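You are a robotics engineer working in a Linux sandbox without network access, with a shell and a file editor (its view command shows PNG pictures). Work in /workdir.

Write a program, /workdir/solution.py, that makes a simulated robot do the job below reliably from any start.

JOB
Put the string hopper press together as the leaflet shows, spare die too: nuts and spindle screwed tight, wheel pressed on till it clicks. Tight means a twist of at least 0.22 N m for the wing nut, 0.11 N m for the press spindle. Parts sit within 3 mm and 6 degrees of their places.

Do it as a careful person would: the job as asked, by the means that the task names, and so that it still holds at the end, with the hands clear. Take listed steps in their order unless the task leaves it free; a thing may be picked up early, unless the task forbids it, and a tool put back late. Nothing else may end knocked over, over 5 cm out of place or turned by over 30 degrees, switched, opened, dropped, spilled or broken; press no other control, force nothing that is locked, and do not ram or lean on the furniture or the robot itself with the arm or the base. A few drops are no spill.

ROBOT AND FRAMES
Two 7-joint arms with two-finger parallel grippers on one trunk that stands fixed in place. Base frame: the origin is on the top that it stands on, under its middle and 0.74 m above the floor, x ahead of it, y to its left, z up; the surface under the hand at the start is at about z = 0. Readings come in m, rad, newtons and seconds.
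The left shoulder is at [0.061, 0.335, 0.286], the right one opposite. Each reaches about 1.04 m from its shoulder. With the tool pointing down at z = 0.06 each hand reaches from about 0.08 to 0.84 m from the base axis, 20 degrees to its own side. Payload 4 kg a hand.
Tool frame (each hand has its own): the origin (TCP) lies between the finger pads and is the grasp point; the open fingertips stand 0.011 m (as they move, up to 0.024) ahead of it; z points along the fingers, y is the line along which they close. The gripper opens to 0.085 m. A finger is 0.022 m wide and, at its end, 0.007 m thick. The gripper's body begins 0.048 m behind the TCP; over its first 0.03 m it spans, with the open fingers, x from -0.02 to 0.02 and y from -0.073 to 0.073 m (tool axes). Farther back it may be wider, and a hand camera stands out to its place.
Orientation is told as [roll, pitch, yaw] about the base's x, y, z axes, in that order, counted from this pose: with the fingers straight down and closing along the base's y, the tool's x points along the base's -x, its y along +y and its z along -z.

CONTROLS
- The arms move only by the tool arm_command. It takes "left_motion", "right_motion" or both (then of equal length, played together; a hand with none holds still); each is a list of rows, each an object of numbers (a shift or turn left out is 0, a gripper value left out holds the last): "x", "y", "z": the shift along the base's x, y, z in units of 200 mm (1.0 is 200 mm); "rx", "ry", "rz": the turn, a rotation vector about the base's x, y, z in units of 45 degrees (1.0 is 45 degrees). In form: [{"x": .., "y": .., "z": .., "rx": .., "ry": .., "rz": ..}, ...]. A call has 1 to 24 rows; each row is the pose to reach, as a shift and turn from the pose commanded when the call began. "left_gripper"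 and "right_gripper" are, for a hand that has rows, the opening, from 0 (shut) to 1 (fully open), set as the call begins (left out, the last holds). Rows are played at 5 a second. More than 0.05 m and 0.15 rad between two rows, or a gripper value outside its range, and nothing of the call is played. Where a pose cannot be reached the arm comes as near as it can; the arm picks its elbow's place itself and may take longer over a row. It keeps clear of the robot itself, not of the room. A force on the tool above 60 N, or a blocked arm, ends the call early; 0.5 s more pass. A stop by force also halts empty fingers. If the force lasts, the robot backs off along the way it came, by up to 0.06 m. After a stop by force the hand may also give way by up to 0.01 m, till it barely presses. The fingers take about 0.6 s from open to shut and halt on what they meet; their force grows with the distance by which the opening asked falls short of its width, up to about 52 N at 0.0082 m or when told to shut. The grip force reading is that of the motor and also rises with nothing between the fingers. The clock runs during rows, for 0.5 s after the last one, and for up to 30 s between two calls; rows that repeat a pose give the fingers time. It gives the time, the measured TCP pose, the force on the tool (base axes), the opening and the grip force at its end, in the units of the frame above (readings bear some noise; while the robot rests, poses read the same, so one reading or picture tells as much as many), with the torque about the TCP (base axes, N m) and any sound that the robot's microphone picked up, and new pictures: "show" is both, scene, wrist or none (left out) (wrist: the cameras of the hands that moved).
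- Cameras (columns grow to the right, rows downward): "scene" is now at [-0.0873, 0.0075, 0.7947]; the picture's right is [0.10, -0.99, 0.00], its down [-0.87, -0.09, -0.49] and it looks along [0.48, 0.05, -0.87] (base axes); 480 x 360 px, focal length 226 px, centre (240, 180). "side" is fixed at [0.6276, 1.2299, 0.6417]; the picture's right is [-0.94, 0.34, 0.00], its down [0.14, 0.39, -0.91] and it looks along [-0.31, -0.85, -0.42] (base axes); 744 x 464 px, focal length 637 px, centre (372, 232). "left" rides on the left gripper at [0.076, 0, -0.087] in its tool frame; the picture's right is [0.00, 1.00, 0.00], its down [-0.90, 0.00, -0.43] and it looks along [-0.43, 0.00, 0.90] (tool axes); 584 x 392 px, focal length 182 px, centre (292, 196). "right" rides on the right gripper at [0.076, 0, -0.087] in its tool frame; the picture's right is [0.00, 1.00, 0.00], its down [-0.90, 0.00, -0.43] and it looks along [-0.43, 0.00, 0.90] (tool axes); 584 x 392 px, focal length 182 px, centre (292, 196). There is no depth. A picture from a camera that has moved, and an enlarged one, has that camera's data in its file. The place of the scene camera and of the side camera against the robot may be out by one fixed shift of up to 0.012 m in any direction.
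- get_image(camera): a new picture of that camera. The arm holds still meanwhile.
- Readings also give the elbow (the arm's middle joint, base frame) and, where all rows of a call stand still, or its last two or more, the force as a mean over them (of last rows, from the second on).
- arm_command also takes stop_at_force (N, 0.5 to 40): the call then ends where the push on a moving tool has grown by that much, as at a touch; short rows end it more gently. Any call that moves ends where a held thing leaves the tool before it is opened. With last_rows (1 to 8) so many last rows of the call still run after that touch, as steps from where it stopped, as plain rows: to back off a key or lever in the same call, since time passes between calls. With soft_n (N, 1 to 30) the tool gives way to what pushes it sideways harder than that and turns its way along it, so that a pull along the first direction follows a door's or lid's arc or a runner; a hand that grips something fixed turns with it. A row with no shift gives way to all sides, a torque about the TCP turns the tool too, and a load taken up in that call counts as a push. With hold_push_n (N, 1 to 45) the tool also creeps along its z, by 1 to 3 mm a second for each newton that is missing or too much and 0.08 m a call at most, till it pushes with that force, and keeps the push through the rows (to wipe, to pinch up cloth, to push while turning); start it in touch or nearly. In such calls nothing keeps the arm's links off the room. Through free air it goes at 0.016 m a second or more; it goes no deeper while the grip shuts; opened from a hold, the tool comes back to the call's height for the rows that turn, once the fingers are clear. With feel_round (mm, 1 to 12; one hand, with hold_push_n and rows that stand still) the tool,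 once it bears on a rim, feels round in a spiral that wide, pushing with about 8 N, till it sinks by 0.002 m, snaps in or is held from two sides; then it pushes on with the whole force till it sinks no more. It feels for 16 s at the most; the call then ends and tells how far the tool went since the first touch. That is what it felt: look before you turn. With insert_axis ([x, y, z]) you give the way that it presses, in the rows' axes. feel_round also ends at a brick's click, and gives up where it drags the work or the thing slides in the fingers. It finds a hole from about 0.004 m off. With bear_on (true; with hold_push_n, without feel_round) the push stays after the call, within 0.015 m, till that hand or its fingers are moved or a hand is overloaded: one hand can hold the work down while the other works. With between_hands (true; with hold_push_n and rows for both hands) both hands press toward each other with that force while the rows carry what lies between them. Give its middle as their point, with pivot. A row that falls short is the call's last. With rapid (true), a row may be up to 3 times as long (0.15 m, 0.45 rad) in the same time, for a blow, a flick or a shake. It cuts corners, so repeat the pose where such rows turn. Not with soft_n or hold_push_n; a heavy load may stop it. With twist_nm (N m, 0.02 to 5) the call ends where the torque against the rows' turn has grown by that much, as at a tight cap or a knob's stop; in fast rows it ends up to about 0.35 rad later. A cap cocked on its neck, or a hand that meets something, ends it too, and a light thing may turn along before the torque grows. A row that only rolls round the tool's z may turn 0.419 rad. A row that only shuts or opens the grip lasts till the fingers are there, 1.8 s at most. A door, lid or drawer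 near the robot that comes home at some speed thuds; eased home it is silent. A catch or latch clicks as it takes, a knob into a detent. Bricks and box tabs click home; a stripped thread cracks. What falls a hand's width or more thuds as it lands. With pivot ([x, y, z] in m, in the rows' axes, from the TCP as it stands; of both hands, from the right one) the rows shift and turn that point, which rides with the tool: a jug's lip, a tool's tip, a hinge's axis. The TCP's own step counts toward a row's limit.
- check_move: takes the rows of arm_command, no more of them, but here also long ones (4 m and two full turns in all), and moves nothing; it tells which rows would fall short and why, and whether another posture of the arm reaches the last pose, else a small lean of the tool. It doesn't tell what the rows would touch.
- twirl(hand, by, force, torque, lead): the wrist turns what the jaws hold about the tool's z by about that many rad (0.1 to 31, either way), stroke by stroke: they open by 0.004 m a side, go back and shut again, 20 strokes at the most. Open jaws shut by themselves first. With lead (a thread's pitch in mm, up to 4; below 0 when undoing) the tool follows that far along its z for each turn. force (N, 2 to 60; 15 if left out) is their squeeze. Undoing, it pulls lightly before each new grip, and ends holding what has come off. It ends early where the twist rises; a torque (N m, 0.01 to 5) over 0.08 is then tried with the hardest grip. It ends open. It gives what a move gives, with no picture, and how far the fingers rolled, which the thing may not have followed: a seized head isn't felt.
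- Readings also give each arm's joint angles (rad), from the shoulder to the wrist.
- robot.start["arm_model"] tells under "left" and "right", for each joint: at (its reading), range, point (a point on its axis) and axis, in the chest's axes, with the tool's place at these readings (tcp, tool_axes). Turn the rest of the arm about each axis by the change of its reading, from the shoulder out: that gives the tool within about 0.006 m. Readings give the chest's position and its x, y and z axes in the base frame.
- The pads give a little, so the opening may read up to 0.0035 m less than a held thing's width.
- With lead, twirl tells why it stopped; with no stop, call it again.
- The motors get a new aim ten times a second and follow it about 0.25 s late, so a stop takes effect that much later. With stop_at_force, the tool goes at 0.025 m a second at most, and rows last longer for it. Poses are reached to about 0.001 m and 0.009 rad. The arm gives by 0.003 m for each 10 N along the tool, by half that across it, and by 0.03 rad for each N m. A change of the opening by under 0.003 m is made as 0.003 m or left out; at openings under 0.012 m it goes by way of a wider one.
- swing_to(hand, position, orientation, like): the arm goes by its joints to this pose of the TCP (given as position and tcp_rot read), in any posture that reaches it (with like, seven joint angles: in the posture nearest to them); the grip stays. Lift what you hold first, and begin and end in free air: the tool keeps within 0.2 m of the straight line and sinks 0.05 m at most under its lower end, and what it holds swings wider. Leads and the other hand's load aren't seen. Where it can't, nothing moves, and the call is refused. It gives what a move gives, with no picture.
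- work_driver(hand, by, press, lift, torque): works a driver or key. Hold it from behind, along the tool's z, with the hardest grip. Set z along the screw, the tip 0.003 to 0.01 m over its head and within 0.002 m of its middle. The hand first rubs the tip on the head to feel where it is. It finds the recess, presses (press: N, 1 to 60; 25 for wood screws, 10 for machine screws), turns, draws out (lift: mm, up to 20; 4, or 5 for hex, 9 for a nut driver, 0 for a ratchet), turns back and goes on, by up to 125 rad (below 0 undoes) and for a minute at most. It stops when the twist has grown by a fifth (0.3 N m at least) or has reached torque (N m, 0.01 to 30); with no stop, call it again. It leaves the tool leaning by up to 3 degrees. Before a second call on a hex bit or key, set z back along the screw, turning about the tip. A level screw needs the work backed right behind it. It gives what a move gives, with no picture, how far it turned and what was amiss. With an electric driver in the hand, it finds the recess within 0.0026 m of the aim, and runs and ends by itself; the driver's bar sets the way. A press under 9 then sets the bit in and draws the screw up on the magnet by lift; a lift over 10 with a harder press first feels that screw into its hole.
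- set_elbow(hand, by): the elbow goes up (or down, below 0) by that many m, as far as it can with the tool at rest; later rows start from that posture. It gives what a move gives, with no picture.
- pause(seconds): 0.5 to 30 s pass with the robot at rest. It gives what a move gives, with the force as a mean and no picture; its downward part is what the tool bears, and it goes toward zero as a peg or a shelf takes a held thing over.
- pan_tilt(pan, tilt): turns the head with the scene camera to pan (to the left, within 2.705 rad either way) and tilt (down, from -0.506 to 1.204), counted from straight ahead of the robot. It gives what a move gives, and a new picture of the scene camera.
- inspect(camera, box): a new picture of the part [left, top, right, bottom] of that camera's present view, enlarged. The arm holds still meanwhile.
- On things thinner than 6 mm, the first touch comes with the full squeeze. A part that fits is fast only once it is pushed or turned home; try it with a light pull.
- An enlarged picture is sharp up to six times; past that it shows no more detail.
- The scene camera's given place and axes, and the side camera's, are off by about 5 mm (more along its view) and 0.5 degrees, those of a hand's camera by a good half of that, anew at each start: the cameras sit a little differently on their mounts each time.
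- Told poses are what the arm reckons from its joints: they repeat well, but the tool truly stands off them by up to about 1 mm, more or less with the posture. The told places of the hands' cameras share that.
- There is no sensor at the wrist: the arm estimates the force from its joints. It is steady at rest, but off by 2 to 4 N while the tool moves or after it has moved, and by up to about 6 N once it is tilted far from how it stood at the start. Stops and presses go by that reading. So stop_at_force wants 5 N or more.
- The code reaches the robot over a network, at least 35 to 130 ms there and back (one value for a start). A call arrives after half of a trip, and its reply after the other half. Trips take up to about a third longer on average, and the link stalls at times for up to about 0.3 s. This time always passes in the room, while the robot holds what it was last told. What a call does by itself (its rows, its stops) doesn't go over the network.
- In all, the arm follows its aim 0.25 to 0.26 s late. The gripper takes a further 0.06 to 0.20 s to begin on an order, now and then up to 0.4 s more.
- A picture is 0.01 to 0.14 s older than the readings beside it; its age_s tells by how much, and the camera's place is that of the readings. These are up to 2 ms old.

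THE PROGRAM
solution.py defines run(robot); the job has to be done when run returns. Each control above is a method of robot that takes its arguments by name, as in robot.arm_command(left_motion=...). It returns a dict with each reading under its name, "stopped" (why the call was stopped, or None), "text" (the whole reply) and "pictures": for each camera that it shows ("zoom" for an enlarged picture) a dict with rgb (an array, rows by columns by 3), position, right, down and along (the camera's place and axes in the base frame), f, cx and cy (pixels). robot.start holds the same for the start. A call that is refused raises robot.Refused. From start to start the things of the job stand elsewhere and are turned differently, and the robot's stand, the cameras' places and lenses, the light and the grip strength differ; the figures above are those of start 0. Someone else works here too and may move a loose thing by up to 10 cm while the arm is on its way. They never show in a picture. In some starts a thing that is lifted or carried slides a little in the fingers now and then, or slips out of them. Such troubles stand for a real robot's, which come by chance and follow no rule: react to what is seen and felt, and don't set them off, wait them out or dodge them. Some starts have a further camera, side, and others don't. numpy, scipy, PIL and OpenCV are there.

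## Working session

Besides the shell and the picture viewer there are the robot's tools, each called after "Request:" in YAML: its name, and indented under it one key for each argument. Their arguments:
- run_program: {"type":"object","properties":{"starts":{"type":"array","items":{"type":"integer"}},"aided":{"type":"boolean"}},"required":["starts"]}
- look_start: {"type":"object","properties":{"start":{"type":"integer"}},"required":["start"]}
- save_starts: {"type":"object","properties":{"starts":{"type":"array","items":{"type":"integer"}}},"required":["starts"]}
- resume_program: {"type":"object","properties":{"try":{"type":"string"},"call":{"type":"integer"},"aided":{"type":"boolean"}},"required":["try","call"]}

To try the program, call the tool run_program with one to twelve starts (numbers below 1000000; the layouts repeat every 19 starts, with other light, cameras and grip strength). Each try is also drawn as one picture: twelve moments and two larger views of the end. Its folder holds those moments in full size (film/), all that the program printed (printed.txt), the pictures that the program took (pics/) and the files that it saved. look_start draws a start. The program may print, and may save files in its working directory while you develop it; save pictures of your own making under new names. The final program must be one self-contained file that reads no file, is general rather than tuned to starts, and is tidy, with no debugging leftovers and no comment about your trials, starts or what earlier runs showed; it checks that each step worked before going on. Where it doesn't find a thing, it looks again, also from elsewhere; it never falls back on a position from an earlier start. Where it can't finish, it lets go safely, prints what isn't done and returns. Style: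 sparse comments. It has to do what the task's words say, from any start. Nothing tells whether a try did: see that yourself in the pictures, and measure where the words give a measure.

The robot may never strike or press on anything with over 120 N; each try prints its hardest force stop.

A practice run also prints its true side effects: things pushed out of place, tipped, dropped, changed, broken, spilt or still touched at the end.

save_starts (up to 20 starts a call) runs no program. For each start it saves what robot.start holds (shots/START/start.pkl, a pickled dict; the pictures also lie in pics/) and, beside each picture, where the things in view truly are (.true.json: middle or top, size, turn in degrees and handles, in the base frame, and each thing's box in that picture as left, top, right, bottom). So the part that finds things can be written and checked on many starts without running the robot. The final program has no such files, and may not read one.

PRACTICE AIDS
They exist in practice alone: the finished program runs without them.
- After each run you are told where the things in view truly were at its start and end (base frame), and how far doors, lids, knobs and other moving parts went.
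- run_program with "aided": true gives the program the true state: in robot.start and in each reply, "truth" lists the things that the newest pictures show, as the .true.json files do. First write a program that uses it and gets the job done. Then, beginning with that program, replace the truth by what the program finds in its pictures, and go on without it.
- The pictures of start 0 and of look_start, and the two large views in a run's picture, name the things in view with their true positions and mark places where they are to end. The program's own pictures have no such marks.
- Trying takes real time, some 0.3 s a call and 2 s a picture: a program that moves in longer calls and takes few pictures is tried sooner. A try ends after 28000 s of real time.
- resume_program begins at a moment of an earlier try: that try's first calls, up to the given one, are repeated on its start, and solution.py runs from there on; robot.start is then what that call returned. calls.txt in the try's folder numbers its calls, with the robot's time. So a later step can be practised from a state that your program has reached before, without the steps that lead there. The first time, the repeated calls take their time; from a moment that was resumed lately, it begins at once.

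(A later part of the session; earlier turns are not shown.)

```bash
cd /workdir; cat dev/src/45_search.py; cat dev/src/70_handling.py
```

```text
# ---------------------------------------------------------- finding things

FOUND, LIKELY, SURE = 0.24, 0.42, 0.5
ROLLERS = (SHORT_SPACER, LONG_SPACER, BARREL, PISTON, SPINDLE, NUT)


def find_plate(shape, colour, views, height, keep=lambda points: points):
    """The rectangular thing whose top, at that height, is the largest patch of its colour."""
    cell, corner = 4 * MM, np.array([-0.1, -0.9])
    ground = np.zeros((250, 450), np.uint8)
    for view in views:
        points = keep(view.onto(np.argwhere(view.colours[colour])[::2, ::-1], height))
        cells = ((points[:, :2] - corner) / cell).astype(int)
        ground[tuple(cells[((cells >= 0) & (cells < ground.shape)).all(1)].T)] = 1
    ground = cv2.morphologyEx(cv2.morphologyEx(ground, cv2.MORPH_CLOSE, np.ones((3, 3))), cv2.MORPH_OPEN, np.ones((7, 7)))
    patches, count = ndimage.label(ground)
    if not count:
        raise Setback(f"the {shape.name} was not seen")
    sizes = np.bincount(patches.ravel())
    sizes[0] = 0
    chosen = sizes > (0.1 if shape is MAT else 0.99) * sizes.max()
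    middle, _, angle = cv2.minAreaRect(np.argwhere(chosen[patches]).astype(np.float32))
    at = np.r_[corner + (np.array(middle) + 0.5) * cell, MAT_TOP]
    guesses = [Thing(shape, frame(at, turn((angle + quarter) * DEG * Z))) for quarter in (0, 90, 180, 270)]
    guesses = [g for g in guesses if shape is not MAT or g.pose[0, 0] > 0.7]
    best = max((fit(g, views, spread((7, 7, 3), (0, 0, 2)), reach=0.02) for g in guesses), key=lambda f: f.score)
    if best.score < 0.2:
        raise Setback(f"the {shape.name} was not recognised")
    best.thing.pose[2, 3] = MAT_TOP
    return best.thing


def headroom(thing, supports):
    """How far the thing could sink before it lay on one of the supports or on the table."""
    supports = [t for t in supports if t.shape in (MAT, FIXTURES, STAND)]
    points = thing.points
    lowest = points[:, 2].min()
    points = points[points[:, 2] < lowest + 0.03]
    points = points[::1 + len(points) // 200]
    levels = np.arange(0.06, -0.0005, -0.001)
    balls = np.concatenate([points + (levels - lowest)[:, None, None] * Z, np.zeros((len(levels), len(points), 1))], -1)
    touching = gap_to(supports, balls, 0.002, body=False) < -0.3 * MM
    return lowest - (levels[touching].max() + 0.001 if touching.any() else 0)


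def grounded(thing, view, supports):
    """The thing moved along the line of sight till it rests on the supports."""
    ray = unit(thing.middle - view.pose[:3, 3])
    return Thing(thing.shape, shifted(thing.pose, -ray / min(ray[2], -0.3) * headroom(thing, supports)))


def attitudes(shape, any_way):
    """Orientations in which the shape is likely to lie, or all."""
    def round_about(tilt, rolls):
        arc = np.pi if (shape.order == 2 and tilt == 0) or (shape.reversible and tilt == 90) else 2 * np.pi
        n = max(1, int(arc * shape.radius * max(abs(np.sin(tilt * DEG)), shape.order == 2) / 0.006))
        return [turn(arc * i / n * Z) @ turn(tilt * DEG * X) @ turn(roll * DEG * Z) for i in range(n) for roll in rolls]

    rolls = {NUT: range(0, 180, 30), WHEEL: (0, 22)}.get(shape, (0,))
    if any_way:
        return [R for tilt in range(0, 91 if shape.reversible else 181, 15) for R in round_about(tilt, rolls)]
    if shape in ROLLERS:
        tilts = {BARREL: (0, 90, 180), SPINDLE: (90,)}.get(shape, (0, 90))
        return [R for tilt in tilts for R in round_about(tilt, (0,))]
    return [R for tilt in ((0,) if shape.order == 2 else (0, 18)) for R in round_about(tilt, rolls)]


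def hunt(shape, spot, view, maps, supports, any_way):
    """Rough poses near the spot where the shape's edges match the view's edge maps, with their scores."""
    reach, guesses = 0.8 * shape.radius + 0.012, []
    steps = np.arange(-reach, reach, 0.003)
    shifts = np.stack(np.meshgrid(steps, steps), -1).reshape(-1, 2).astype(np.float32)
    shifts = shifts[norm(shifts) < reach]
    _, rows, columns = maps.shape
    for R in attitudes(shape, any_way):
        thing = Thing.about(shape, spot, R)
        thing.pose[2, 3] += MAT_TOP - thing.points[:, 2].min()
        points, uv, normals, _ = view.outline(thing, spacing=6)
        if len(points) > 12:
            points, uv, normals = (a[::1 + len(points) // 80] for a in (points, uv, normals))
            ways = np.round(np.arctan2(normals[:, 1], normals[:, 0]) * 12 / np.pi).astype(np.int32) % 12
            slopes = (view.project(points + 0.01 * np.eye(3)[:2, None])[0] - uv).astype(np.float32) * 100
            u, v = (np.clip(shifts @ slopes[..., i] + (uv[:, i] + 0.5).astype(np.float32), 0, size - 1).astype(np.int32)
                    for i, size in enumerate((columns, rows)))
            scores = maps.take((ways * rows + v) * columns + u).mean(1)
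            guesses.append((scores.max(), Thing(shape, shifted(thing.pose, np.r_[shifts[scores.argmax()], 0]))))
    distinct = []
    for score, thing in sorted(guesses, key=lambda g: -g[0]):
        if len(distinct) < 4 and all(angle_between(thing.axis, t.axis) > 16 * DEG for _, t in distinct):
            distinct.append((score, grounded(thing, view, supports)))
    return distinct


def refine(thing, views, others, shift=3.0, tilt=6.0):
    """Fit a part that lies loose; where it rests square on a level support, it is held to that."""
    twist, supports = 10.0 if thing.shape.order else 0.0, others
    others = [t for t in others if t.shape is not MAT]
    axes = thing.pose[:3, :3]
    freedom = spread((shift, shift, min(shift, 2.5)), 0)
    freedom[3:, 3:] = axes * np.array([tilt, tilt, twist / (5 if thing.shape.radius > 0.06 else 1)]) * DEG
    free = fit(thing, views, freedom, others, reach=(2 * shift + 2) * MM)
    free.score -= 0.05 * np.clip(-headroom(free.thing, supports) / MM - 2.5, 0, 4)
    axis = free.thing.axis
    standing = abs(axis[2]) > 0.7
    if not standing and not thing.shape.order:
        side = unit(np.cross(Z, axis))
        free.thing = Thing.about(thing.shape, free.thing.middle, np.c_[side, np.cross(axis, side), axis])
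    square = np.sign(axis[2]) * Z if standing else unit(axis * [1, 1, 0])
    if angle_between(axis, square) < 25 * DEG:
        level = Thing.about(thing.shape, free.thing.middle, swing_between(axis, square) @ free.thing.pose[:3, :3])
        sink = headroom(level, supports)
        level.pose[2, 3] -= sink
        freedom = spread((1, 1, 0.5), (0, 0, 2 * (not standing or thing.shape.order > 0)))
        freedom[3:, 3] = square * twist / 2 * DEG * (not standing)
        held = fit(level, views, freedom, others, reach=3 * MM, rounds=2)
        if abs(sink) < 8 * MM and held.score > free.score - (0.15 if angle_between(axis, square) < 4 * DEG else 0.05):
            return held
    return free


def refine_widely(thing, view, others):
    """Fit a part from many tilts, for it may lean on something."""
    rng, best = np.random.default_rng(0), Fit(thing)
    for size in (28, 18, 10):
        guesses = [Thing.about(thing.shape, best.thing.middle, turn(rot) @ best.thing.pose[:3, :3])
                   for rot in rng.normal(0, size * DEG, (12, 3))]
        best = max(best, *(refine(grounded(g, view, others), [view], others, 4, 10) for g in guesses), key=lambda f: f.score)
    return best


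def colour_share(colour, points, views):
    masks = [(view, view.silhouette(points) > 0) for view in views]
    return sum(view.colours[colour][mask].sum() for view, mask in masks) / max(sum(mask.sum() for _, mask in masks), 1)


def has_its_colour(thing, views):
    """Steel mirrors much of the mat and of the stand, but only a shadow is all blue."""
    shares = {colour: colour_share(colour, thing.points, views) for colour in HUES}
    if thing.shape.colour in shares:
        return shares[thing.shape.colour] > 0.2
    return shares.pop("blue") < 0.95 and (max(shares.values()) < 0.25 or shares["red"] > 0.25)


def novelty(thing, views, strange, others):
    """The share of the thing's outline that lies on edges nothing else accounts for."""
    hits = [strange[v][tuple(np.round(v.outline(thing, others)[1][:, ::-1]).astype(int).T)] for v in views]
    return np.concatenate(hits).mean()


def overlap(a, b):
    return norm(a.middle - b.middle) < a.shape.radius + b.shape.radius and (
        min(a.distance(b.points).min(), b.distance(a.points).min()) < -2 * MM
        or norm(a.middle - b.middle) < 0.01)


def find_parts(wanted, views, known, within, any_way=False):
    """Fits, best first, of the wanted shapes to what the views show beside the known things."""
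    wanted, finds, tried = list(wanted), [], []
    strange = {v: v.unexplained(known) for v in views}
    while wanted and len(tried) < 40:
        clouds = {v: v.onto(np.argwhere(strange[v])[::3, ::-1], 0.02) for v in views}
        area = np.concatenate([3 * (norm(c - v.pose[:3, 3]) / v.f / MM) ** 2 for v, c in clouds.items()])
        points = np.concatenate(list(clouds.values()))
        keep = within(points) & np.all([norm(points - spot) > 0.022 for spot in tried], 0)
        points, area = points[keep], area[keep]
        near = cdist(points[::1 + len(points) // 400], points) < 0.025
        if not len(points) or (near @ area).max() < 150:
            break
        spot = points[near[(near @ area).argmax()]].mean(0)
        tried.append(spot)
        close = sorted((v for v in views if v.sees(spot[None])[0]), key=lambda v: norm(v.project(spot)[0] / v.rgb.shape[1::-1] - 0.5))
        if not close:
            continue
        patch = spot + 0.02 * np.array([heading(a) for a in range(6)])
        maps = close[0].edge_maps * (0.5 + 0.5 * cv2.dilate(np.float32(strange[close[0]]), close[0].brush(7 * MM)))
        shapes = [s for s in dict.fromkeys(wanted) if s.colour not in HUES or colour_share(s.colour, patch, close) > 0.04]
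        guesses = sorted((g for s in shapes for g in hunt(s, spot, close[0], maps, known, any_way)), key=lambda g: -g[0])
        guesses = [t for score, t in guesses if score > 0.35 and has_its_colour(t, close)]
        others = known + [f.thing for f in finds]
        fits = [refine(t, close, others) for t in guesses[:10]]
        fits = [f for f in fits if f.score > FOUND and f.count > 30 and abs(headroom(f.thing, known)) < 0.008 + 0.05 * any_way
                and within(f.thing.points).any() and has_its_colour(f.thing, close) and novelty(f.thing, close, strange, others) > 0.3
                and not any(overlap(f.thing, t) for t in others if t.shape in KIT or t.shape is SOCKET)]
        if fits:
            best = max(fits, key=lambda f: (f.score - 0.12) * sum((strange[v] * v.silhouette(f.thing.points)).sum() for v in close))
            finds.append(best)
            tried.pop()
            strange = {v: strange[v] & v.unexplained([best.thing]) for v in views}
            if best.score > SURE:
                wanted.remove(best.thing.shape)
    return sorted(finds, key=lambda f: -f.score)


# ---------------------------------------------------------------- handling

def nearest(poses, T):
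    """The pose that is turned least from T."""
    return poses[np.einsum("nij,ij->n", poses[:, :3, :3], T[:3, :3]).argmax()]


def sight_loose(arm, part):
    view, others = arm.look(part.points, 0.012), arm.cell.obstacles(part)
    seen = refine(part, [view], others)
    if view and seen.score < 0.33 and (leaning := refine_widely(part, view, others)).score > SURE:
        part.pose = leaning.thing.pose
        raise Setback(f"the {part.shape.name} lies otherwise than it seemed from afar")
    if seen.score < 0.27 or norm(seen.thing.middle - part.middle) > 0.012:
        arm.cell.doubt(part)
        raise Astray(part, "is not where it was seen")
    part.pose = seen.thing.pose


def sight_held(arm, below=0.0):
    """Measure how the part lies between the fingers; the view, which also takes in so much below the part."""
    part, T = arm.held, arm.tool
    views = [arm.look(np.r_[part.points, part.points - below * Z])]
    about_pads = T[:3, :3], part.middle - carry(T, 0.014 * Z)
    seen = fit(part, views, spread((2, 0.7, 2), (1, 3, 1), *about_pads), reach=6 * MM)
    if seen.score < SURE:
        wide = fit(part, views, spread((5, 1, 5), (4, 10, 4), *about_pads), reach=0.018, rounds=4)
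        seen = wide if wide.score > seen.score + 0.03 else seen
    if seen.score < 0.3:
        raise Astray(part, "is not in the hand")
    part.pose = seen.thing.pose
    arm.grip = inverse(arm.tool) @ part.pose
    return views[0]


def sight_stand(arm):
    """See that the stand is still there. One view may be a little out, so small changes are taken in part only."""
    cell, stand = arm.cell, arm.cell.stand
    others = cell.obstacles(stand) + ([arm.held] if arm.held else [])
    seen = fit(stand, [arm.look(stand.points)], spread((2, 2, 0.5), (0, 0, 0.7)), others)
    if seen.count > 100 and seen.score < 0.22:
        raise Astray(stand, "is not where it was seen")
    if seen.count > 300:
        shift, rot = (seen.thing.middle - stand.middle) * [1, 1, 0], rotvec(seen.thing.pose[:3, :3] @ stand.pose[:3, :3].T)
        cell.move_stand(twisted(stand.pose, (0.3 if norm(shift) < 3.5 * MM else 0.8) * np.r_[shift, rot], stand.middle))


def grasp(arm, grip, goal):
    """Shut the fingers on the part with the tool at goal; whether they met it."""
    arm.settle(goal)
    arm.jaws(0)
    if not max(grip.width - grip.play, 0.002) < arm.opening < grip.width + 0.0035:
        return False
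    arm.grip = inverse(arm.tool) @ goal @ inverse(grip.shut)
    return True


def take(plan):
    part, arm, goal, grip = plan.part, plan.arm, plan.pick, plan.grip
    arm.cell.tried[arm, grip] += 1
    arm.jaws(plan.opening)
    arm.cell.swing(arm, plan.posture, backed(goal, STANDOFF))
    for back in (0.02, 0):
        sight_loose(arm, part)
        goal = nearest(part.pose @ part.shape.alike(720) @ grip.pose, goal)
        if clearance(arm.cell.obstacles(part), goal, plan.opening) < -1.2 * MM:
            raise Setback(f"the {part.shape.name} needs another grip as it now lies")
        arm.approach(backed(goal, back))
    if not grasp(arm, grip, goal):
        arm.jaws(plan.opening)
        raise Astray(part, "was not caught by the fingers")
    arm.cell.loose.remove(part)
    arm.held, arm.rested = part, part.pose[:3, :3]
    arm.check(arm.step(max(LIFT, arm.cell.free_height(part)) * Z))


def hand_over(giver, meeting):
    cell, part, taker, grip = giver.cell, giver.held, giver.other, meeting.grip
    cell.swing(giver, meeting.postures[0], meeting.poses[0])
    sight_held(giver)
    goal = backed(nearest(part.pose @ part.shape.alike(720) @ grip.pose, meeting.poses[1]), -HANDS_DISAGREE)
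    taker.jaws(grip.width + 0.014)
    cell.busy.add(taker)
    taker.swing(meeting.postures[1], backed(goal, APART))
    idle, width = taker, grip.width
    try:
        taker.check(taker.move(backed(goal, 0.03)))
        taker.approach(goal)
        if not grasp(taker, grip, goal):
            raise Setback(f"the other hand missed the {part.shape.name}")
        giver.held, taker.held, taker.rested = None, part, np.eye(3)
        idle, width = giver, giver.opening
    finally:
        idle.jaws(release_opening(width + 0.002))
        idle.move(backed(idle.tool, APART))
    sight_held(taker)


def stroke_to(arm, place):
    """The best stroke (see best_stroke) with which the arm can set what it holds in the place, or None."""
    strokes, costs = place_strokes(arm.held.shape, inverse(arm.grip), arm.opening, place, arm.cell.obstacles(), held=True)
    return best_stroke(arm, strokes, costs, arm.joints)


def lookouts(arm, T):
    """Tool poses near T that show more of the stand than T does, the best first."""
    cell = arm.cell
    offsets = [r * heading(a) + 0.015 * Z for r in (0.05, 0.09) for a in np.arange(8) * np.pi / 4]
    poses = [shifted(T, offset) for offset in offsets]
    gains = np.array([arm.share_seen(pose, cell.stand.points) for pose in poses]) - arm.share_seen(T, cell.stand.points)
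    gains[gap_to(cell.obstacles(), carry_balls(np.array(poses), arm.balls)) < 0.015] = 0
    return [poses[i] for i in np.argsort(-gains)[:5] if gains[i] > 0.15]


def go_over(arm, place):
    """Swing the held part to high above its place; the seat that it is to take, and the height to let it go at."""
    cell, part = arm.cell, arm.held
    _, stroke, posture = stroke_to(arm, place)
    first, end = stroke[0], stroke[1] @ arm.grip
    for pose in lookouts(arm, first) if place.on_stand else ():
        if (other := arm.posture(np.r_[[pose], stroke])) is not None:
            first, posture = pose, other
            break
    cell.swing(arm, posture, first)
    if place.on_stand:
        sight_stand(arm)
    seat = nearest(place.seats(part.shape, 720), end)
    return seat, max(end[2, 3] - seat[2, 3], 0)


def line_up(arm, place, aim):
    """Hold the part just over its place, by sight of both; aim gives the tool pose for a height over the seat."""
    cell, part = arm.cell, arm.held
    for _ in range(3):
        view = sight_held(arm, HOVER + 0.01)
        if place.host.shape not in (MAT, STAND):
            seen = fit(place.host, [view], spread((0.8, 0.8, 0.3), 0), cell.obstacles(place.host) + [part], reach=3 * MM)
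            if seen.score > 0.35 and seen.count > 60:
                place.host.pose = seen.thing.pose
        before = part.points
        arm.settle(aim(place.rise + HOVER))
        if norm(part.points - before).max() < 3 * MM:
            break


def lower(arm, level, near_enough, searches):
    """Push the tool down to that level, feeling round for the hole so many times; whether it got there."""
    for search in range(1 + searches):
        if search:
            arm.command([{}], hold_push_n=10, feel_round=4, insert_axis=[0, 0, -1])
        arm.step((level - arm.tool[2, 3] - 1 * MM) * Z, stop_at_force=10)
        if arm.tool[2, 3] < level + near_enough:
            return True
    return False


def insert(arm, place):
    """Take the held part down into its place. One that catches may have slid in the fingers, so it is lined up anew."""
    part = arm.held
    seat, early = go_over(arm, place)

    def aim(height):
        return shifted(nearest(place.seats(part.shape, 720), seat), height * Z) @ inverse(arm.grip)

    arm.check(arm.move(aim(place.top)))
    if place.top > place.rise + HOVER + 2 * MM:
        arm.approach(aim(place.rise + HOVER))
    for searches in (0, 0, 0) if part.shape in CROSSBARS else (0, 1, 2):
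        line_up(arm, place, aim)
        height = arm.tool[2, 3]
        try:
            if lower(arm, aim(early)[2, 3], (10 if place.host.shape is MAT else 2.5) * MM, searches):
                return
            arm.check(arm.step((height - arm.tool[2, 3]) * Z, speed=0.06))
        except Astray:
            return  # What slips out this low may well have dropped into its place.
    raise Setback(f"the {part.shape.name} does not go down into its place")


def withdraw(arm):
    arm.check(arm.move(backed(arm.tool, STANDOFF), stop_at_force=12))


def let_go(arm, width):
    arm.held = None
    arm.jaws(release_opening(width + 0.002))
    withdraw(arm)


def put(arm, place):
    """Set the held part in its place; it is loose until it has been checked."""
    part, width = arm.held, arm.opening
    insert(arm, place)
    part.pose = nearest(place.seats(part.shape, 720), part.pose)
    arm.cell.loose.append(part)
    let_go(arm, width)


def set_down(arm):
    """Put what the arm holds on the mat, if it can be as it lay before; at worst, on whatever is below."""
    cell, part = arm.cell, arm.held
    places = (Place(cell.mat, spot, slack=0.02, attitude=attitude)
              for attitude in (arm.rested, DOWN @ arm.grip[:3, :3]) for spot in free_spots(cell, part, cell.obstacles(), 10))
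    if best := next(filter(None, (stroke_to(arm, place) for place in places)), None):
        cell.swing(arm, best[2], best[1][0])
    arm.step(-part.points[:, 2].min() * Z, stop_at_force=7)
    cell.loose.append(part)
    let_go(arm, arm.opening)


def hover(cell, part, opening):
    """Bring the handier hand, pointing down, over a part on the stand; the arm."""
    top = part.pose[:3, 3] + part.shape.height * Z
    high = np.r_[top[:2], max(top[2] + STANDOFF, OVER_POSTS + 0.04)]
    strokes = np.array([[frame(p, turn(a * Z) @ DOWN) for p in (high, high - STANDOFF * Z)] for a in np.arange(24) * np.pi / 12])
    costs = 10 * (0.04 - gap_to(cell.obstacles(), carry_balls(strokes[:, 0], hand_balls(opening))))
    options = [(best, arm) for arm in cell.arms if (best := best_stroke(arm, strokes, costs, arm.joints))]
    if not options:
        raise Setback(f"the {part.shape.name} is out of reach")
    (_, stroke, posture), arm = min(options, key=lambda o: o[0][0])
    arm.jaws(opening)
    cell.swing(arm, posture, stroke[0])
    return arm


def sight_upright(arm, part, tilt):
    """Fit a part that stands on the press about where it is believed to be; a nut may have turned."""
    view, others = arm.look(part.points, 0.012), arm.cell.obstacles(part)
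    freedom = spread((1.5, 1.5, 1.2), (tilt, tilt, {NUT: 8, WHEEL: 4}.get(part.shape, 0)))
    guesses = [Thing(part.shape, part.pose @ spin(a * DEG)) for a in (range(0, 180, 20) if part.shape is NUT else [0])]
    return max((fit(guess, [view], freedom, others) for guess in guesses), key=lambda f: f.score)


def sits_right(arm, part, least_score):
    seen = sight_upright(arm, part, 2)
    return seen.score > least_score and norm(seen.thing.middle - part.middle) < 3.5 * MM and angle_between(seen.thing.axis, Z) < 4 * DEG
```

```bash
cd /workdir; cat dev/src/00_head.py dev/src/40_vision.py
```

```text
"""Assembles the string hopper press in the order of its leaflet.

Parts are found and measured by fitting models of their shapes to the edges in
the hand cameras' pictures. Grips and arm postures are chosen against the same
models, and every step is checked by sight or by feel before the next begins.
"""
import re
from collections import Counter
from dataclasses import dataclass
from functools import cache, cached_property
from itertools import product

import cv2
import numpy as np
from scipy import ndimage
from scipy.optimize import least_squares
from scipy.sparse.csgraph import dijkstra
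from scipy.spatial.distance import cdist
from scipy.spatial.transform import Rotation

MM = 1e-3
DEG = np.pi / 180
X, Y, Z = np.eye(3)
DOWN = np.diag([-1.0, 1.0, -1.0])
HANDS = ("left", "right")


class Setback(Exception):
    """An attempt did not work out and may be tried afresh."""


class Refusal(Setback):
    """The robot did not take a call."""


class Blocked(Setback):
    """A hand met something that was not expected there."""

    def __init__(self, arm):
        super().__init__(f"something is in the {arm.name} hand's way")
        self.spot = arm.tool[:3, 3]


class Astray(Setback):
    """A thing is not where it was believed to be."""

    def __init__(self, thing, why):
        super().__init__(f"the {thing.shape.name} {why}")
        self.thing = thing


class Missing(Setback):
    """No part of a shape is known to lie anywhere."""

    def __init__(self, shape):
        super().__init__(f"the {shape.name} was not found")


# ---------------------------------------------------------------- geometry

def norm(v):
    return np.sqrt(np.einsum("...i,...i", v, v))


def unit(v):
    return v / np.maximum(norm(v), 1e-12)[..., None]


def turn(rotvec):
    return Rotation.from_rotvec(rotvec).as_matrix()


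def rotvec(R):
    return Rotation.from_matrix(R).as_rotvec()


def frame(p=(0, 0, 0), R=np.eye(3)):
    T = np.eye(4)
    T[:3, :3], T[:3, 3] = R, p
    return T


def spin(angle):
    return frame(R=turn(angle * Z))


def inverse(T):
    return np.linalg.inv(T)


def carry(T, points):
    return points @ np.swapaxes(T[..., :3, :3], -1, -2) + (T[:3, 3] if T.ndim == 2 else T[..., None, :3, 3])


def shifted(T, offset):
    T = T.copy()
    T[..., :3, 3] += offset
    return T


def twisted(T, twist, about):
    R = turn(twist[3:])
    return frame(about + twist[:3] - R @ about, R) @ T


def swing_between(a, b):
    """The least rotation that takes direction a to direction b."""
    axis = np.cross(a, b)
    return turn(unit(axis) * np.arctan2(norm(axis), a @ b))


def angle_between(a, b):
    return np.arctan2(norm(np.cross(a, b)), (a * b).sum(-1))


def heading(angle):
    return np.array([np.cos(angle), np.sin(angle), 0.0])


def along(a, b, step):
    n = max(1, int(round(norm(b - a) / step)))
    return a + (np.arange(n)[:, None] + 0.5) / n * (b - a)


# ------------------------------------------------------------------ vision

HUES = {"red": (-15, 10, 0.45), "copper": (8, 30, 0.42), "wood": (20, 44, 0.3), "brass": (31, 75, 0.38), "blue": (190, 230, 0.3)}


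class View:
    """A picture from a hand's camera."""

    def __init__(self, picture, arm):
        self.arm, self.rgb = arm, np.ascontiguousarray(picture["rgb"])
        self.f, self.centre = picture["f"], np.array([picture["cx"], picture["cy"]]) - 0.5
        axes = np.array([picture["right"], picture["down"], picture["along"]]).T
        self.told = frame(picture["position"], turn(rotvec(axes)))
        self.robot = arm.robot_in_sight()

    @property
    def pose(self):
        return self.told @ self.arm.camera_error

    @cached_property
    def image(self):
        return cv2.GaussianBlur(self.rgb.astype(np.float32), (0, 0), 0.7)

    def project(self, points):
        local = carry(inverse(self.pose), points)
        return self.centre + self.f * local[..., :2] / np.maximum(local[..., 2:], 1e-3), local

    def contains(self, uv, border=3):
        return ((uv > border) & (uv < np.array(self.rgb.shape[1::-1]) - 1 - border)).all(-1)

    def sees(self, points, things=()):
        eye = self.pose[:3, 3]
        seen = self.contains(self.project(points)[0]) & ~behind(self.robot, points, eye)
        for thing in things:
            if seen.any():
                seen[seen] = ~thing.blocks(points[seen], eye)
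        return seen

    def outline(self, thing, others=(), spacing=4.0):
        """The thing's visible edges: points, their pixels, the pixels' normals and the normal shift per metre."""
        eye = self.pose[:3, 3]
        step = max(spacing * norm(thing.middle - eye) / self.f, 0.8 * MM)
        points, tangents = thing.shape.edges(carry(inverse(thing.pose), eye), step)
        points, tangents = carry(thing.pose, points), tangents @ thing.pose[:3, :3].T
        seen = self.sees(points, [thing, *others]) & (norm(np.cross(unit(points - eye), tangents)) > 0.25)
        points, tangents = points[seen], tangents[seen]
        uv, local = self.project(points)
        ways = unit(self.project(points + 1e-4 * tangents)[0] - uv)
        normals = np.c_[-ways[:, 1], ways[:, 0]]
        slopes = np.c_[normals, -(normals * local[:, :2]).sum(1) / local[:, 2]] * self.f / local[:, 2:]
        return points, uv, normals, slopes @ self.pose[:3, :3].T

    def crossings(self, uv, normals, half):
        """Strength (0 to 1) and offset of the edges that cross each normal within half pixels."""
        across, aside = np.arange(-half - 2, half + 3), np.arange(-2, 3)
        at = (uv[:, None, None] + across[:, None, None] * normals[:, None, None]
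              + aside[:, None] * (normals[:, ::-1] * [1, -1])[:, None, None]).astype(np.float32)
        colours = cv2.remap(self.image, at.reshape(len(uv), -1, 2), None, cv2.INTER_LINEAR, borderMode=cv2.BORDER_REPLICATE)
        colours = colours.reshape(len(uv), len(across), len(aside), 3)
        steps = colours[:, 2:] - colours[:, :-2]
        slope = norm(steps.mean(2))
        ragged = norm(steps.std(2))[:, 1:-1]
        before, peak, after = slope[:, :-2], slope[:, 1:-1], slope[:, 2:]
        floor = self.grain + 0.03 * colours[:, 2:-2].mean((2, 3)) + 1.5 * ragged
        strength = np.where((peak > before) & (peak >= after), peak ** 2 / (peak ** 2 + floor ** 2), 0)
        return strength, across[2:-2] + 0.5 * (after - before) / np.maximum(2 * peak - before - after, 1e-6) * (strength > 0)

    @cached_property
    def grain(self):
        return 2.0 + 2.5 * np.median(norm(self.image[::4, 2::4] - self.image[::4, :-2:4]))

    def onto(self, uv, height):
        """Where the pixels' rays meet the level plane at that height."""
        rays = np.c_[(uv - self.centre) / self.f, np.ones(len(uv))] @ self.pose[:3, :3].T
        return self.pose[:3, 3] + rays * (height - self.pose[2, 3]) / np.minimum(rays[:, 2:], -1e-3)

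    def brush(self, width):
        """A square of pixels that is about so wide on the table."""
        distance = norm(self.onto(np.array([self.rgb.shape[1::-1]]) / 2, 0.02)[0] - self.pose[:3, 3])
        return np.ones((2 * int(np.clip(width * self.f / distance / 2, 1, 15)) + 1,) * 2, np.uint8)

    @cached_property
    def gradient(self):
        """Edge strength (0 to 1) and the direction across the edge at each pixel."""
        gx, gy = (cv2.Sobel(self.image, cv2.CV_32F, i, 1 - i) / 4 for i in (1, 0))
        a, b = (cv2.GaussianBlur(g.sum(2), (0, 0), 1) for g in (gx * gx - gy * gy, 2 * gx * gy))
        power = np.hypot(a, b)
        return power / (power + (self.grain + 0.04 * self.image.mean(2)) ** 2), np.arctan2(b, a) / 2

    @cached_property
    def edge_maps(self):
        """Edge strength in each of twelve directions, widened a little."""
        strength, angle = self.gradient
        maps = [cv2.dilate(strength * np.cos(angle - k * np.pi / 12) ** 16, self.brush(3 * MM)) for k in range(12)]
        return np.pad(np.array(maps, np.float32)[:, 1:-1, 1:-1], ((0, 0), (1, 1), (1, 1)))

    @cached_property
    def colours(self):
        hue, saturation, _ = cv2.split(cv2.cvtColor(self.image / 255, cv2.COLOR_RGB2HSV))
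        return {name: ((hue - lo) % 360 < hi - lo) & (saturation > least) for name, (lo, hi, least) in HUES.items()}

    def silhouette(self, points):
        mask = np.zeros(self.rgb.shape[:2], np.uint8)
        uv, local = self.project(points)
        if (local[:, 2] > 0.01).any():
            cv2.fillConvexPoly(mask, cv2.convexHull(np.round(uv[local[:, 2] > 0.01]).astype(np.int32)), 1)
        return mask

    def unexplained(self, things):
        """Pixels of edges that belong neither to the things nor to the robot."""
        known = np.zeros(self.rgb.shape[:2], np.uint8)
        for thing in things:
            if thing.shape in (MAT, FIXTURES, STAND):
                u, v = np.round(self.outline(thing, spacing=3)[1]).astype(int).T
                known[v, u] = 1
            else:
                known |= self.silhouette(thing.points)
        strange = (self.gradient[0] > 0.55) & (cv2.dilate(known, self.brush(10 * MM)) == 0)
        strange[strange] = self.sees(self.onto(np.argwhere(strange)[:, ::-1], -0.04))
        return strange


@dataclass
class Fit:
    thing: Thing
    score: float = 0.0
    count: int = 0
    information: np.ndarray = None


def spread(shift, tilt, axes=np.eye(3), lever=np.zeros(3)):
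    """How far a pose may be off, in mm and degrees along the given axes; lever leads from the pivot to its middle."""
    freedom = np.kron(np.eye(2), axes) * np.r_[np.broadcast_to(shift, 3) * MM, np.broadcast_to(tilt, 3) * DEG]
    freedom[:3, 3:] = np.cross(freedom[3:, 3:].T, lever).T
    return freedom


def fit(thing, views, freedom, others=(), reach=5 * MM, rounds=3):
    """Move the thing, within freedom, so that its edges fall on those in the views."""
    rng = np.random.default_rng(0)
    about, u, result = thing.middle, np.zeros(6), Fit(thing)
    for stage in range(rounds):
        now = Thing(thing.shape, twisted(thing.pose, freedom @ u, about))
        outlines = [(v, *o) for v in views if v for o in [v.outline(now, others)] if len(o[0]) > 3]
        if not outlines:
            return Fit(now)
        slopes = np.concatenate([o[4] for o in outlines])
        scale = norm(slopes)
        half = int(np.clip(np.median(scale) * reach, 4, 70))
        strength, offset = map(np.concatenate, zip(*(v.crossings(uv, n, half) for v, _, uv, n, _ in outlines)))
        rates = np.c_[slopes, np.cross(np.concatenate([o[1] for o in outlines]) - now.middle, slopes)]
        J, fine = rates @ freedom, np.maximum(0.7, 0.15 * MM * scale)[:, None]
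        width, starts = max(half / 7, 0.8), np.zeros((1, 6))
        if stage == 0:
            blurred = np.minimum(ndimage.gaussian_filter1d(strength, width, axis=1) * width * 2.5, 1)
            blurred = np.pad(blurred, ((0, 0), (1, 1)), constant_values=blurred.mean())
            tries = np.r_[starts, rng.uniform(-2, 2, (1200, 6)) * rng.uniform(0.3, 1, (1200, 1))]
            some = np.arange(0, len(J), 1 + len(J) // 300)
            cells = np.clip(np.round(tries @ J[some].T).astype(int) + half + 1, 0, 2 * half + 2)
            starts = np.r_[starts, tries[np.argsort(-blurred[some, cells].mean(1))[:7]]]
        keep = np.argsort(-strength, axis=1)[:, :8]
        strength, offset = np.take_along_axis(strength, keep, 1), np.take_along_axis(offset, keep, 1)
        best = -np.inf
        for du in starts:
            for sigma in np.geomspace(1.2 * width, 0.5, 10):
                sigma = np.maximum(sigma, fine)
                weights = strength * np.exp(-0.5 * ((offset - (J @ du)[:, None]) / sigma) ** 2)
                total = weights.sum(1) + 1e-12
                trust = total / (total + 0.25) / (2 * sigma[:, 0]) ** 2
                du = np.linalg.solve(J.T @ (trust[:, None] * J) + np.eye(6),
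                                     J.T @ (trust * (weights * offset).sum(1) / total) - u)
            score = (strength * np.exp(-0.5 * ((offset - (J @ du)[:, None]) / (1.3 * fine)) ** 2)).max(1).mean()
            merit = score - 0.002 * ((u + du) ** 2).sum()
            if merit > best:
                best, chosen = merit, (du, score, rates.T @ (trust[:, None] * rates))
        u, reach = u + chosen[0], min(reach, 1.2 * MM)
        result = Fit(Thing(thing.shape, twisted(thing.pose, freedom @ u, about)), chosen[1], len(J), chosen[2])
    return result


def calibrate(arm, stand, views):
    """Set where the arm's camera truly sits, from views of the stand with the hand turned; the stand's pose."""
    for reach, freedom in ((9 * MM, spread(4, 0.7)), (3 * MM, spread(1, 0.3))):
        fits = [fit(stand, [v], freedom, reach=reach) for v in views]
        seen = [(v.told, inverse(v.pose) @ f.thing.pose, f) for v, f in zip(views, fits) if f.score > 0.25]
        if len(seen) < 2:
            raise Setback("the stand was not seen well enough to calibrate a camera")
        slop = spread(0.25, 0.04) ** 2
        weights = [np.linalg.inv(np.linalg.cholesky(np.linalg.inv(f.information + np.eye(6)) + slop)) for *_, f in seen]

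        def unpack(x):
            return frame(x[:3], turn(x[3:6])), twisted(stand.pose, np.r_[x[6:8], 0, 0, 0, x[8]], stand.middle)

        def misses(x):
            error, pose = unpack(x)
            rows = [x[:3] / (5 * MM), x[3:6] / (0.5 * DEG)]
            for (told, relative, _), weight in zip(seen, weights):
                T = told @ error @ relative
                rows.append(weight @ np.r_[carry(T, STAND.middle) - carry(pose, STAND.middle), rotvec(T[:3, :3] @ pose[:3, :3].T)])
            return np.concatenate(rows)

        solution = least_squares(misses, np.zeros(9), x_scale=1e-3, loss="soft_l1", f_scale=2)
        arm.camera_error, pose = unpack(solution.x)
        stand = Thing(STAND, pose)
    return stand
```

```bash
cd /workdir; cat dev/src/80_job.py dev/src/75_fastening.py; cat dev/st.py
```

```text
# ----------------------------------------------------------------- the job

ATTEMPTS = 16


@dataclass
class Step:
    """A part, and its seat, rise and slack (see Place) in mm on its host."""
    shape: Shape
    host: Shape
    at: tuple
    rise: float
    slack: float
    fasten: object = None


STEPS = [
    Step(STAR_DIE, STAND, (*SPARE_AT, PLATE_TOP), 6, 6),
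    Step(DISH, STAND, (0, POST_Y, PLATE_TOP), 6, 6),
    *(Step(SHORT_SPACER, STAND, (x, POST_Y, PLATE_TOP), 164, 27) for x in (-POST_X, POST_X)),
    Step(BRACKET, STAND, (0, POST_Y, 58), 124, 3),
    Step(NOODLE_DIE, BRACKET, (0, 0, 0), 12, 8),
    Step(BARREL, NOODLE_DIE, (0, 0, 3.7), 14, 4),
    Step(PISTON, BARREL, (0, 0, 26), 36, 8),
    *(Step(LONG_SPACER, STAND, (x, POST_Y, 70), 112, 5) for x in (-POST_X, POST_X)),
    Step(BRIDGE, STAND, (0, POST_Y, 150), 32, 3),
    *(Step(NUT, STAND, (x, POST_Y, 174), 8, 3.5, screw_nut) for x in (-POST_X, POST_X)),
    Step(SPINDLE, BRIDGE, (0, 0, 1.5), 14.5, 5, screw_spindle),
    Step(WHEEL, SPINDLE, (0, 0, 53.4), 10.6, 3, press_wheel)]


def fetch(cell, shape, place):
    """Get a part of that shape into a hand with a grip that suits the place; the arm."""
    for _ in range(6):
        goal = place
        if not cell.holder:
            plan = choose_plan(cell, shape, place)
            take(plan)
            if (goal := plan.goal) is None:
                set_down(plan.arm)
                cell.review(plan.part.middle)
                continue
            sight_held(plan.arm)
        arm = cell.holder
        if stroke_to(arm, place):
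            return arm
        if goal is not place and stroke_to(arm, goal):
            put(arm, goal)
        elif meeting := Errand(cell, arm.held, place).meeting(arm, inverse(arm.grip), arm.opening, arm.joints):
            hand_over(arm, meeting)
        else:
            set_down(arm)
    raise Setback(f"no grip suits the {shape.name}")


def mount(cell, shape, place):
    """Set a part in the place and see that it sits there."""
    cell.clicked = False
    arm = fetch(cell, shape, place)
    part = arm.held
    put(arm, place)
    if not sits_right(arm, part, 0.3):
        raise Astray(part, "does not sit in its place")
    cell.loose.remove(part)
    cell.fitted.append(part)
    cell.tried.clear()


def place_for(cell, step):
    host = next(t for t in (cell.stand, *cell.fitted) if t.shape is step.host)
    return Place(host, frame(np.array(step.at) * MM), step.rise * MM, step.slack * MM)


def do_step(cell, index):
    step = STEPS[index]
    if len(cell.fitted) == index:
        mount(cell, step.shape, place_for(cell, step))
    if step.fasten:
        step.fasten(cell, cell.fitted[index])


def back_off(arm):
    """Get the hand out into free air, upwards if it holds something."""
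    if arm.held:
        arm.step(arm.cell.free_height(arm.held) * Z, stop_at_force=15)
    elif clearance(arm.cell.obstacles(), arm.tool, FULL_OPENING) < 0.008:
        arm.move(backed(arm.tool, 0.04), stop_at_force=12)


def landed_in_place(cell, part, place):
    """Whether a part that went astray over its place is there after all. It counts as fitted if it sits right, else as loose."""
    if norm((part.middle - place.pose[:3, 3])[:2]) > 0.04:
        return False
    if part in cell.loose:
        cell.loose.remove(part)
    seated = Thing(part.shape, nearest(place.seats(part.shape, 720), part.pose))
    arm = hover(cell, seated, FULL_OPENING)
    sight_stand(arm)
    if sits_right(arm, seated, 0.4):
        cell.fitted.append(seated)
        return True
    views = [arm.look(np.r_[seated.points, seated.points + place.rise * Z], 0.012)]
    guesses = [Thing(part.shape, shifted(seated.pose @ spin(a * DEG), lift * Z))
               for lift in np.arange(0.003, place.rise + 0.005, 0.006) for a in (range(0, 180, 30) if part.shape is NUT else [0])]
    seen = max((fit(guess, views, spread((3, 3, 2), (7, 7, 8)), cell.obstacles()) for guess in guesses), key=lambda f: f.score)
    if seen.score > LIKELY:
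        cell.loose.append(seen.thing)
    return seen.score > LIKELY


def recover(cell, index, trouble, attempt):
    """Bring the hands and what is known of the bench to a state from which the step can be tried again."""
    thing = getattr(trouble, "thing", None)
    for arm in list(cell.busy):
        back_off(arm)
        if arm.held and (thing is arm.held or (thing is None and attempt % 2 == 0)):
            thing = arm.held
            set_down(arm)
    if isinstance(trouble, Missing):
        cell.search(STEPS[index].shape, attempt)
    elif isinstance(trouble, Blocked) and thing is None and not cell.holder:
        cell.review(trouble.spot)
    elif thing is cell.stand or thing in cell.fitted:
        cell.refind_stand()
    elif thing is not None and not landed_in_place(cell, thing, place_for(cell, STEPS[index])):
        cell.review(thing.middle)


def persist(action, remedy):
    """Try the action till it works, with the remedy before each new attempt."""
    trouble = None
    for attempt in range(ATTEMPTS):
        try:
            if trouble:
                remedy(trouble, attempt)
            return action(attempt)
        except Setback as setback:
            trouble = setback
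    raise trouble


def stand_clear(cell):
    """Let go of what the hands hold and take them away from the work."""
    for arm in sorted(cell.busy, key=lambda a: a.held is None):
        back_off(arm)
        if arm.held:
            set_down(arm)
        cell.park(arm)


def assemble(cell, todo):
    while todo:
        persist(lambda _: do_step(cell, todo[0]), lambda *how: recover(cell, todo[0], *how))
        todo.pop(0)


def run(robot):
    cell, todo = Cell(robot), list(range(len(STEPS)))
    try:
        persist(lambda attempt: cell.take_stock(0.03 * (attempt % 3) * (-1) ** attempt), lambda *_: None)
        assemble(cell, todo)
    except Setback as trouble:
        print(f"Stopped: {trouble}. Not done: {', '.join(STEPS[i].shape.name for i in todo)}.")
    try:
        persist(lambda _: stand_clear(cell), lambda *_: None)
    except Setback as trouble:
        print(f"The hands could not be taken clear: {trouble}.")


# --------------------------------------------------------------- fastening

PITCH_MM = 1.25
NUT_TWIST, SPINDLE_TWIST = 0.5, 0.25  # N m, well over what is asked, as the reading may be out
NUT_HOME, SPINDLE_HOME = 0.166, 0.142
WRIST_RANGE = 2.7
HUB_GRIP, = pinches((0, 0, 6), 17.8, (4,))
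COLLAR_GRIP, = pinches((0, 0, 44), 29.8, (5,))
WHEEL_PUSH, = pinches((0, 0, 18), 0, (0,))


def centre_on(arm, part, grip):
    """Measure a part that stands on its thread or stub; the nearest tool pose for the grip."""
    seen = sight_upright(arm, part, 0)
    if seen.score < 0.3:
        raise Astray(part, "is not where it was put")
    part.pose = seen.thing.pose
    return nearest(part.pose @ part.shape.alike(720) @ grip.pose, arm.tool)


def close_in(arm, goal):
    if arm.short_of(goal) > 4 * MM:
        arm.approach(goal)
    arm.settle(goal)


def check_home(arm, part, height):
    withdraw(arm)
    centre_on(arm, part, HUB_GRIP)
    if part.pose[2, 3] - arm.cell.stand.pose[2, 3] > height + 2.5 * MM:
        raise Setback(f"the {part.shape.name} binds before it is home")


def nut_stroke(arm, nut):
    """Grip the hub between the wings, turn it by up to half a turn and let go; the twist at the end."""
    ahead = rotvec(arm.tool[:3, :3].T @ centre_on(arm, nut, HUB_GRIP)[:3, :3])[2]
    arm.check(arm.roll((arm.wrist + ahead + WRIST_RANGE) % np.pi - WRIST_RANGE - arm.wrist))
    close_in(arm, nearest(nut.pose @ NUT.alike() @ HUB_GRIP.pose, arm.tool))
    arm.jaws(0)
    if abs(arm.opening - HUB_GRIP.width) > 3 * MM:
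        arm.jaws(0.05)
        raise Setback("the fingers missed the wing nut's hub")
    if arm.roll(min(np.pi, WRIST_RANGE - arm.wrist), 0.1, twist_nm=NUT_TWIST)["stopped"]:
        for _ in range(16):
            if arm.twist > 1.4 * NUT_TWIST or arm.wrist > WRIST_RANGE + 0.2:
                break
            arm.check(arm.roll(4 * DEG))
    loaded = arm.twist
    arm.jaws(0.05)
    return loaded - arm.twist


def screw_nut(cell, nut):
    arm = hover(cell, nut, 0.05)
    for _ in range(30):
        if nut_stroke(arm, nut) > NUT_TWIST:
            return check_home(arm, nut, NUT_HOME)
    raise Setback("the wing nut does not come tight")


def screw_spindle(cell, spindle):
    arm = hover(cell, spindle, 0.045)
    for _ in range(10):
        close_in(arm, centre_on(arm, spindle, COLLAR_GRIP))
        height = arm.tool[2, 3]
        reply = arm.call("twirl", hand=arm.name, by=25, force=30, torque=SPINDLE_TWIST, lead=PITCH_MM)
        if arm.opening < COLLAR_GRIP.width - 3 * MM:
            raise Setback("the fingers missed the press spindle's collar")
        spindle.pose = shifted(spindle.pose, (arm.tool[2, 3] - height) * Z)
        if "twist" in (reply["stopped"] or "") and reply["fingers rolled"] < 0.5:
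            return check_home(arm, spindle, SPINDLE_HOME)
    raise Setback("the press spindle does not come tight")


def press_wheel(cell, wheel):
    """Push on the wheel's middle with shut fingers, harder and harder, till it clicks."""
    if cell.clicked:
        return
    arm = hover(cell, wheel, 0)
    top = centre_on(arm, wheel, WHEEL_PUSH)
    close_in(arm, backed(top, 4 * MM))
    arm.move(backed(top, -6 * MM), stop_at_force=8)
    for push in (20, 30, 38, 45):
        if not cell.clicked:
            arm.command([{}] * 8, hold_push_n=push)
    for _ in range(8):
        if not cell.clicked and arm.force[2] < 53:
            arm.step(-1 * MM * Z)
    arm.step(0.02 * Z)
    withdraw(arm)
    if not cell.clicked:
        raise Setback("the hand wheel does not click")
exec(open('/workdir/dev/show.py').read().split("if __name__")[0])
def state(run,n):
    st=pickle.load(open(f'{run}/s/{n}.pkl','rb'))
    class R: start=st['start']
    cell=Cell(R()); cell.readings=st['readings']
    cell.stand,cell.scenery,cell.loose,cell.fitted=TH(st['stand']),*(list(map(TH,st[k])) for k in ('scenery','loose','fitted'))
    cell.mat,cell.socket=cell.scenery[:2]; cell.busy={a for a in cell.arms if a.name in st['busy']}
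    for a,(e,h,g) in zip(cell.arms,st['arms']): a.camera_error,a.held,a.grip=e,h and TH(h),g
    return cell,st['todo']
```

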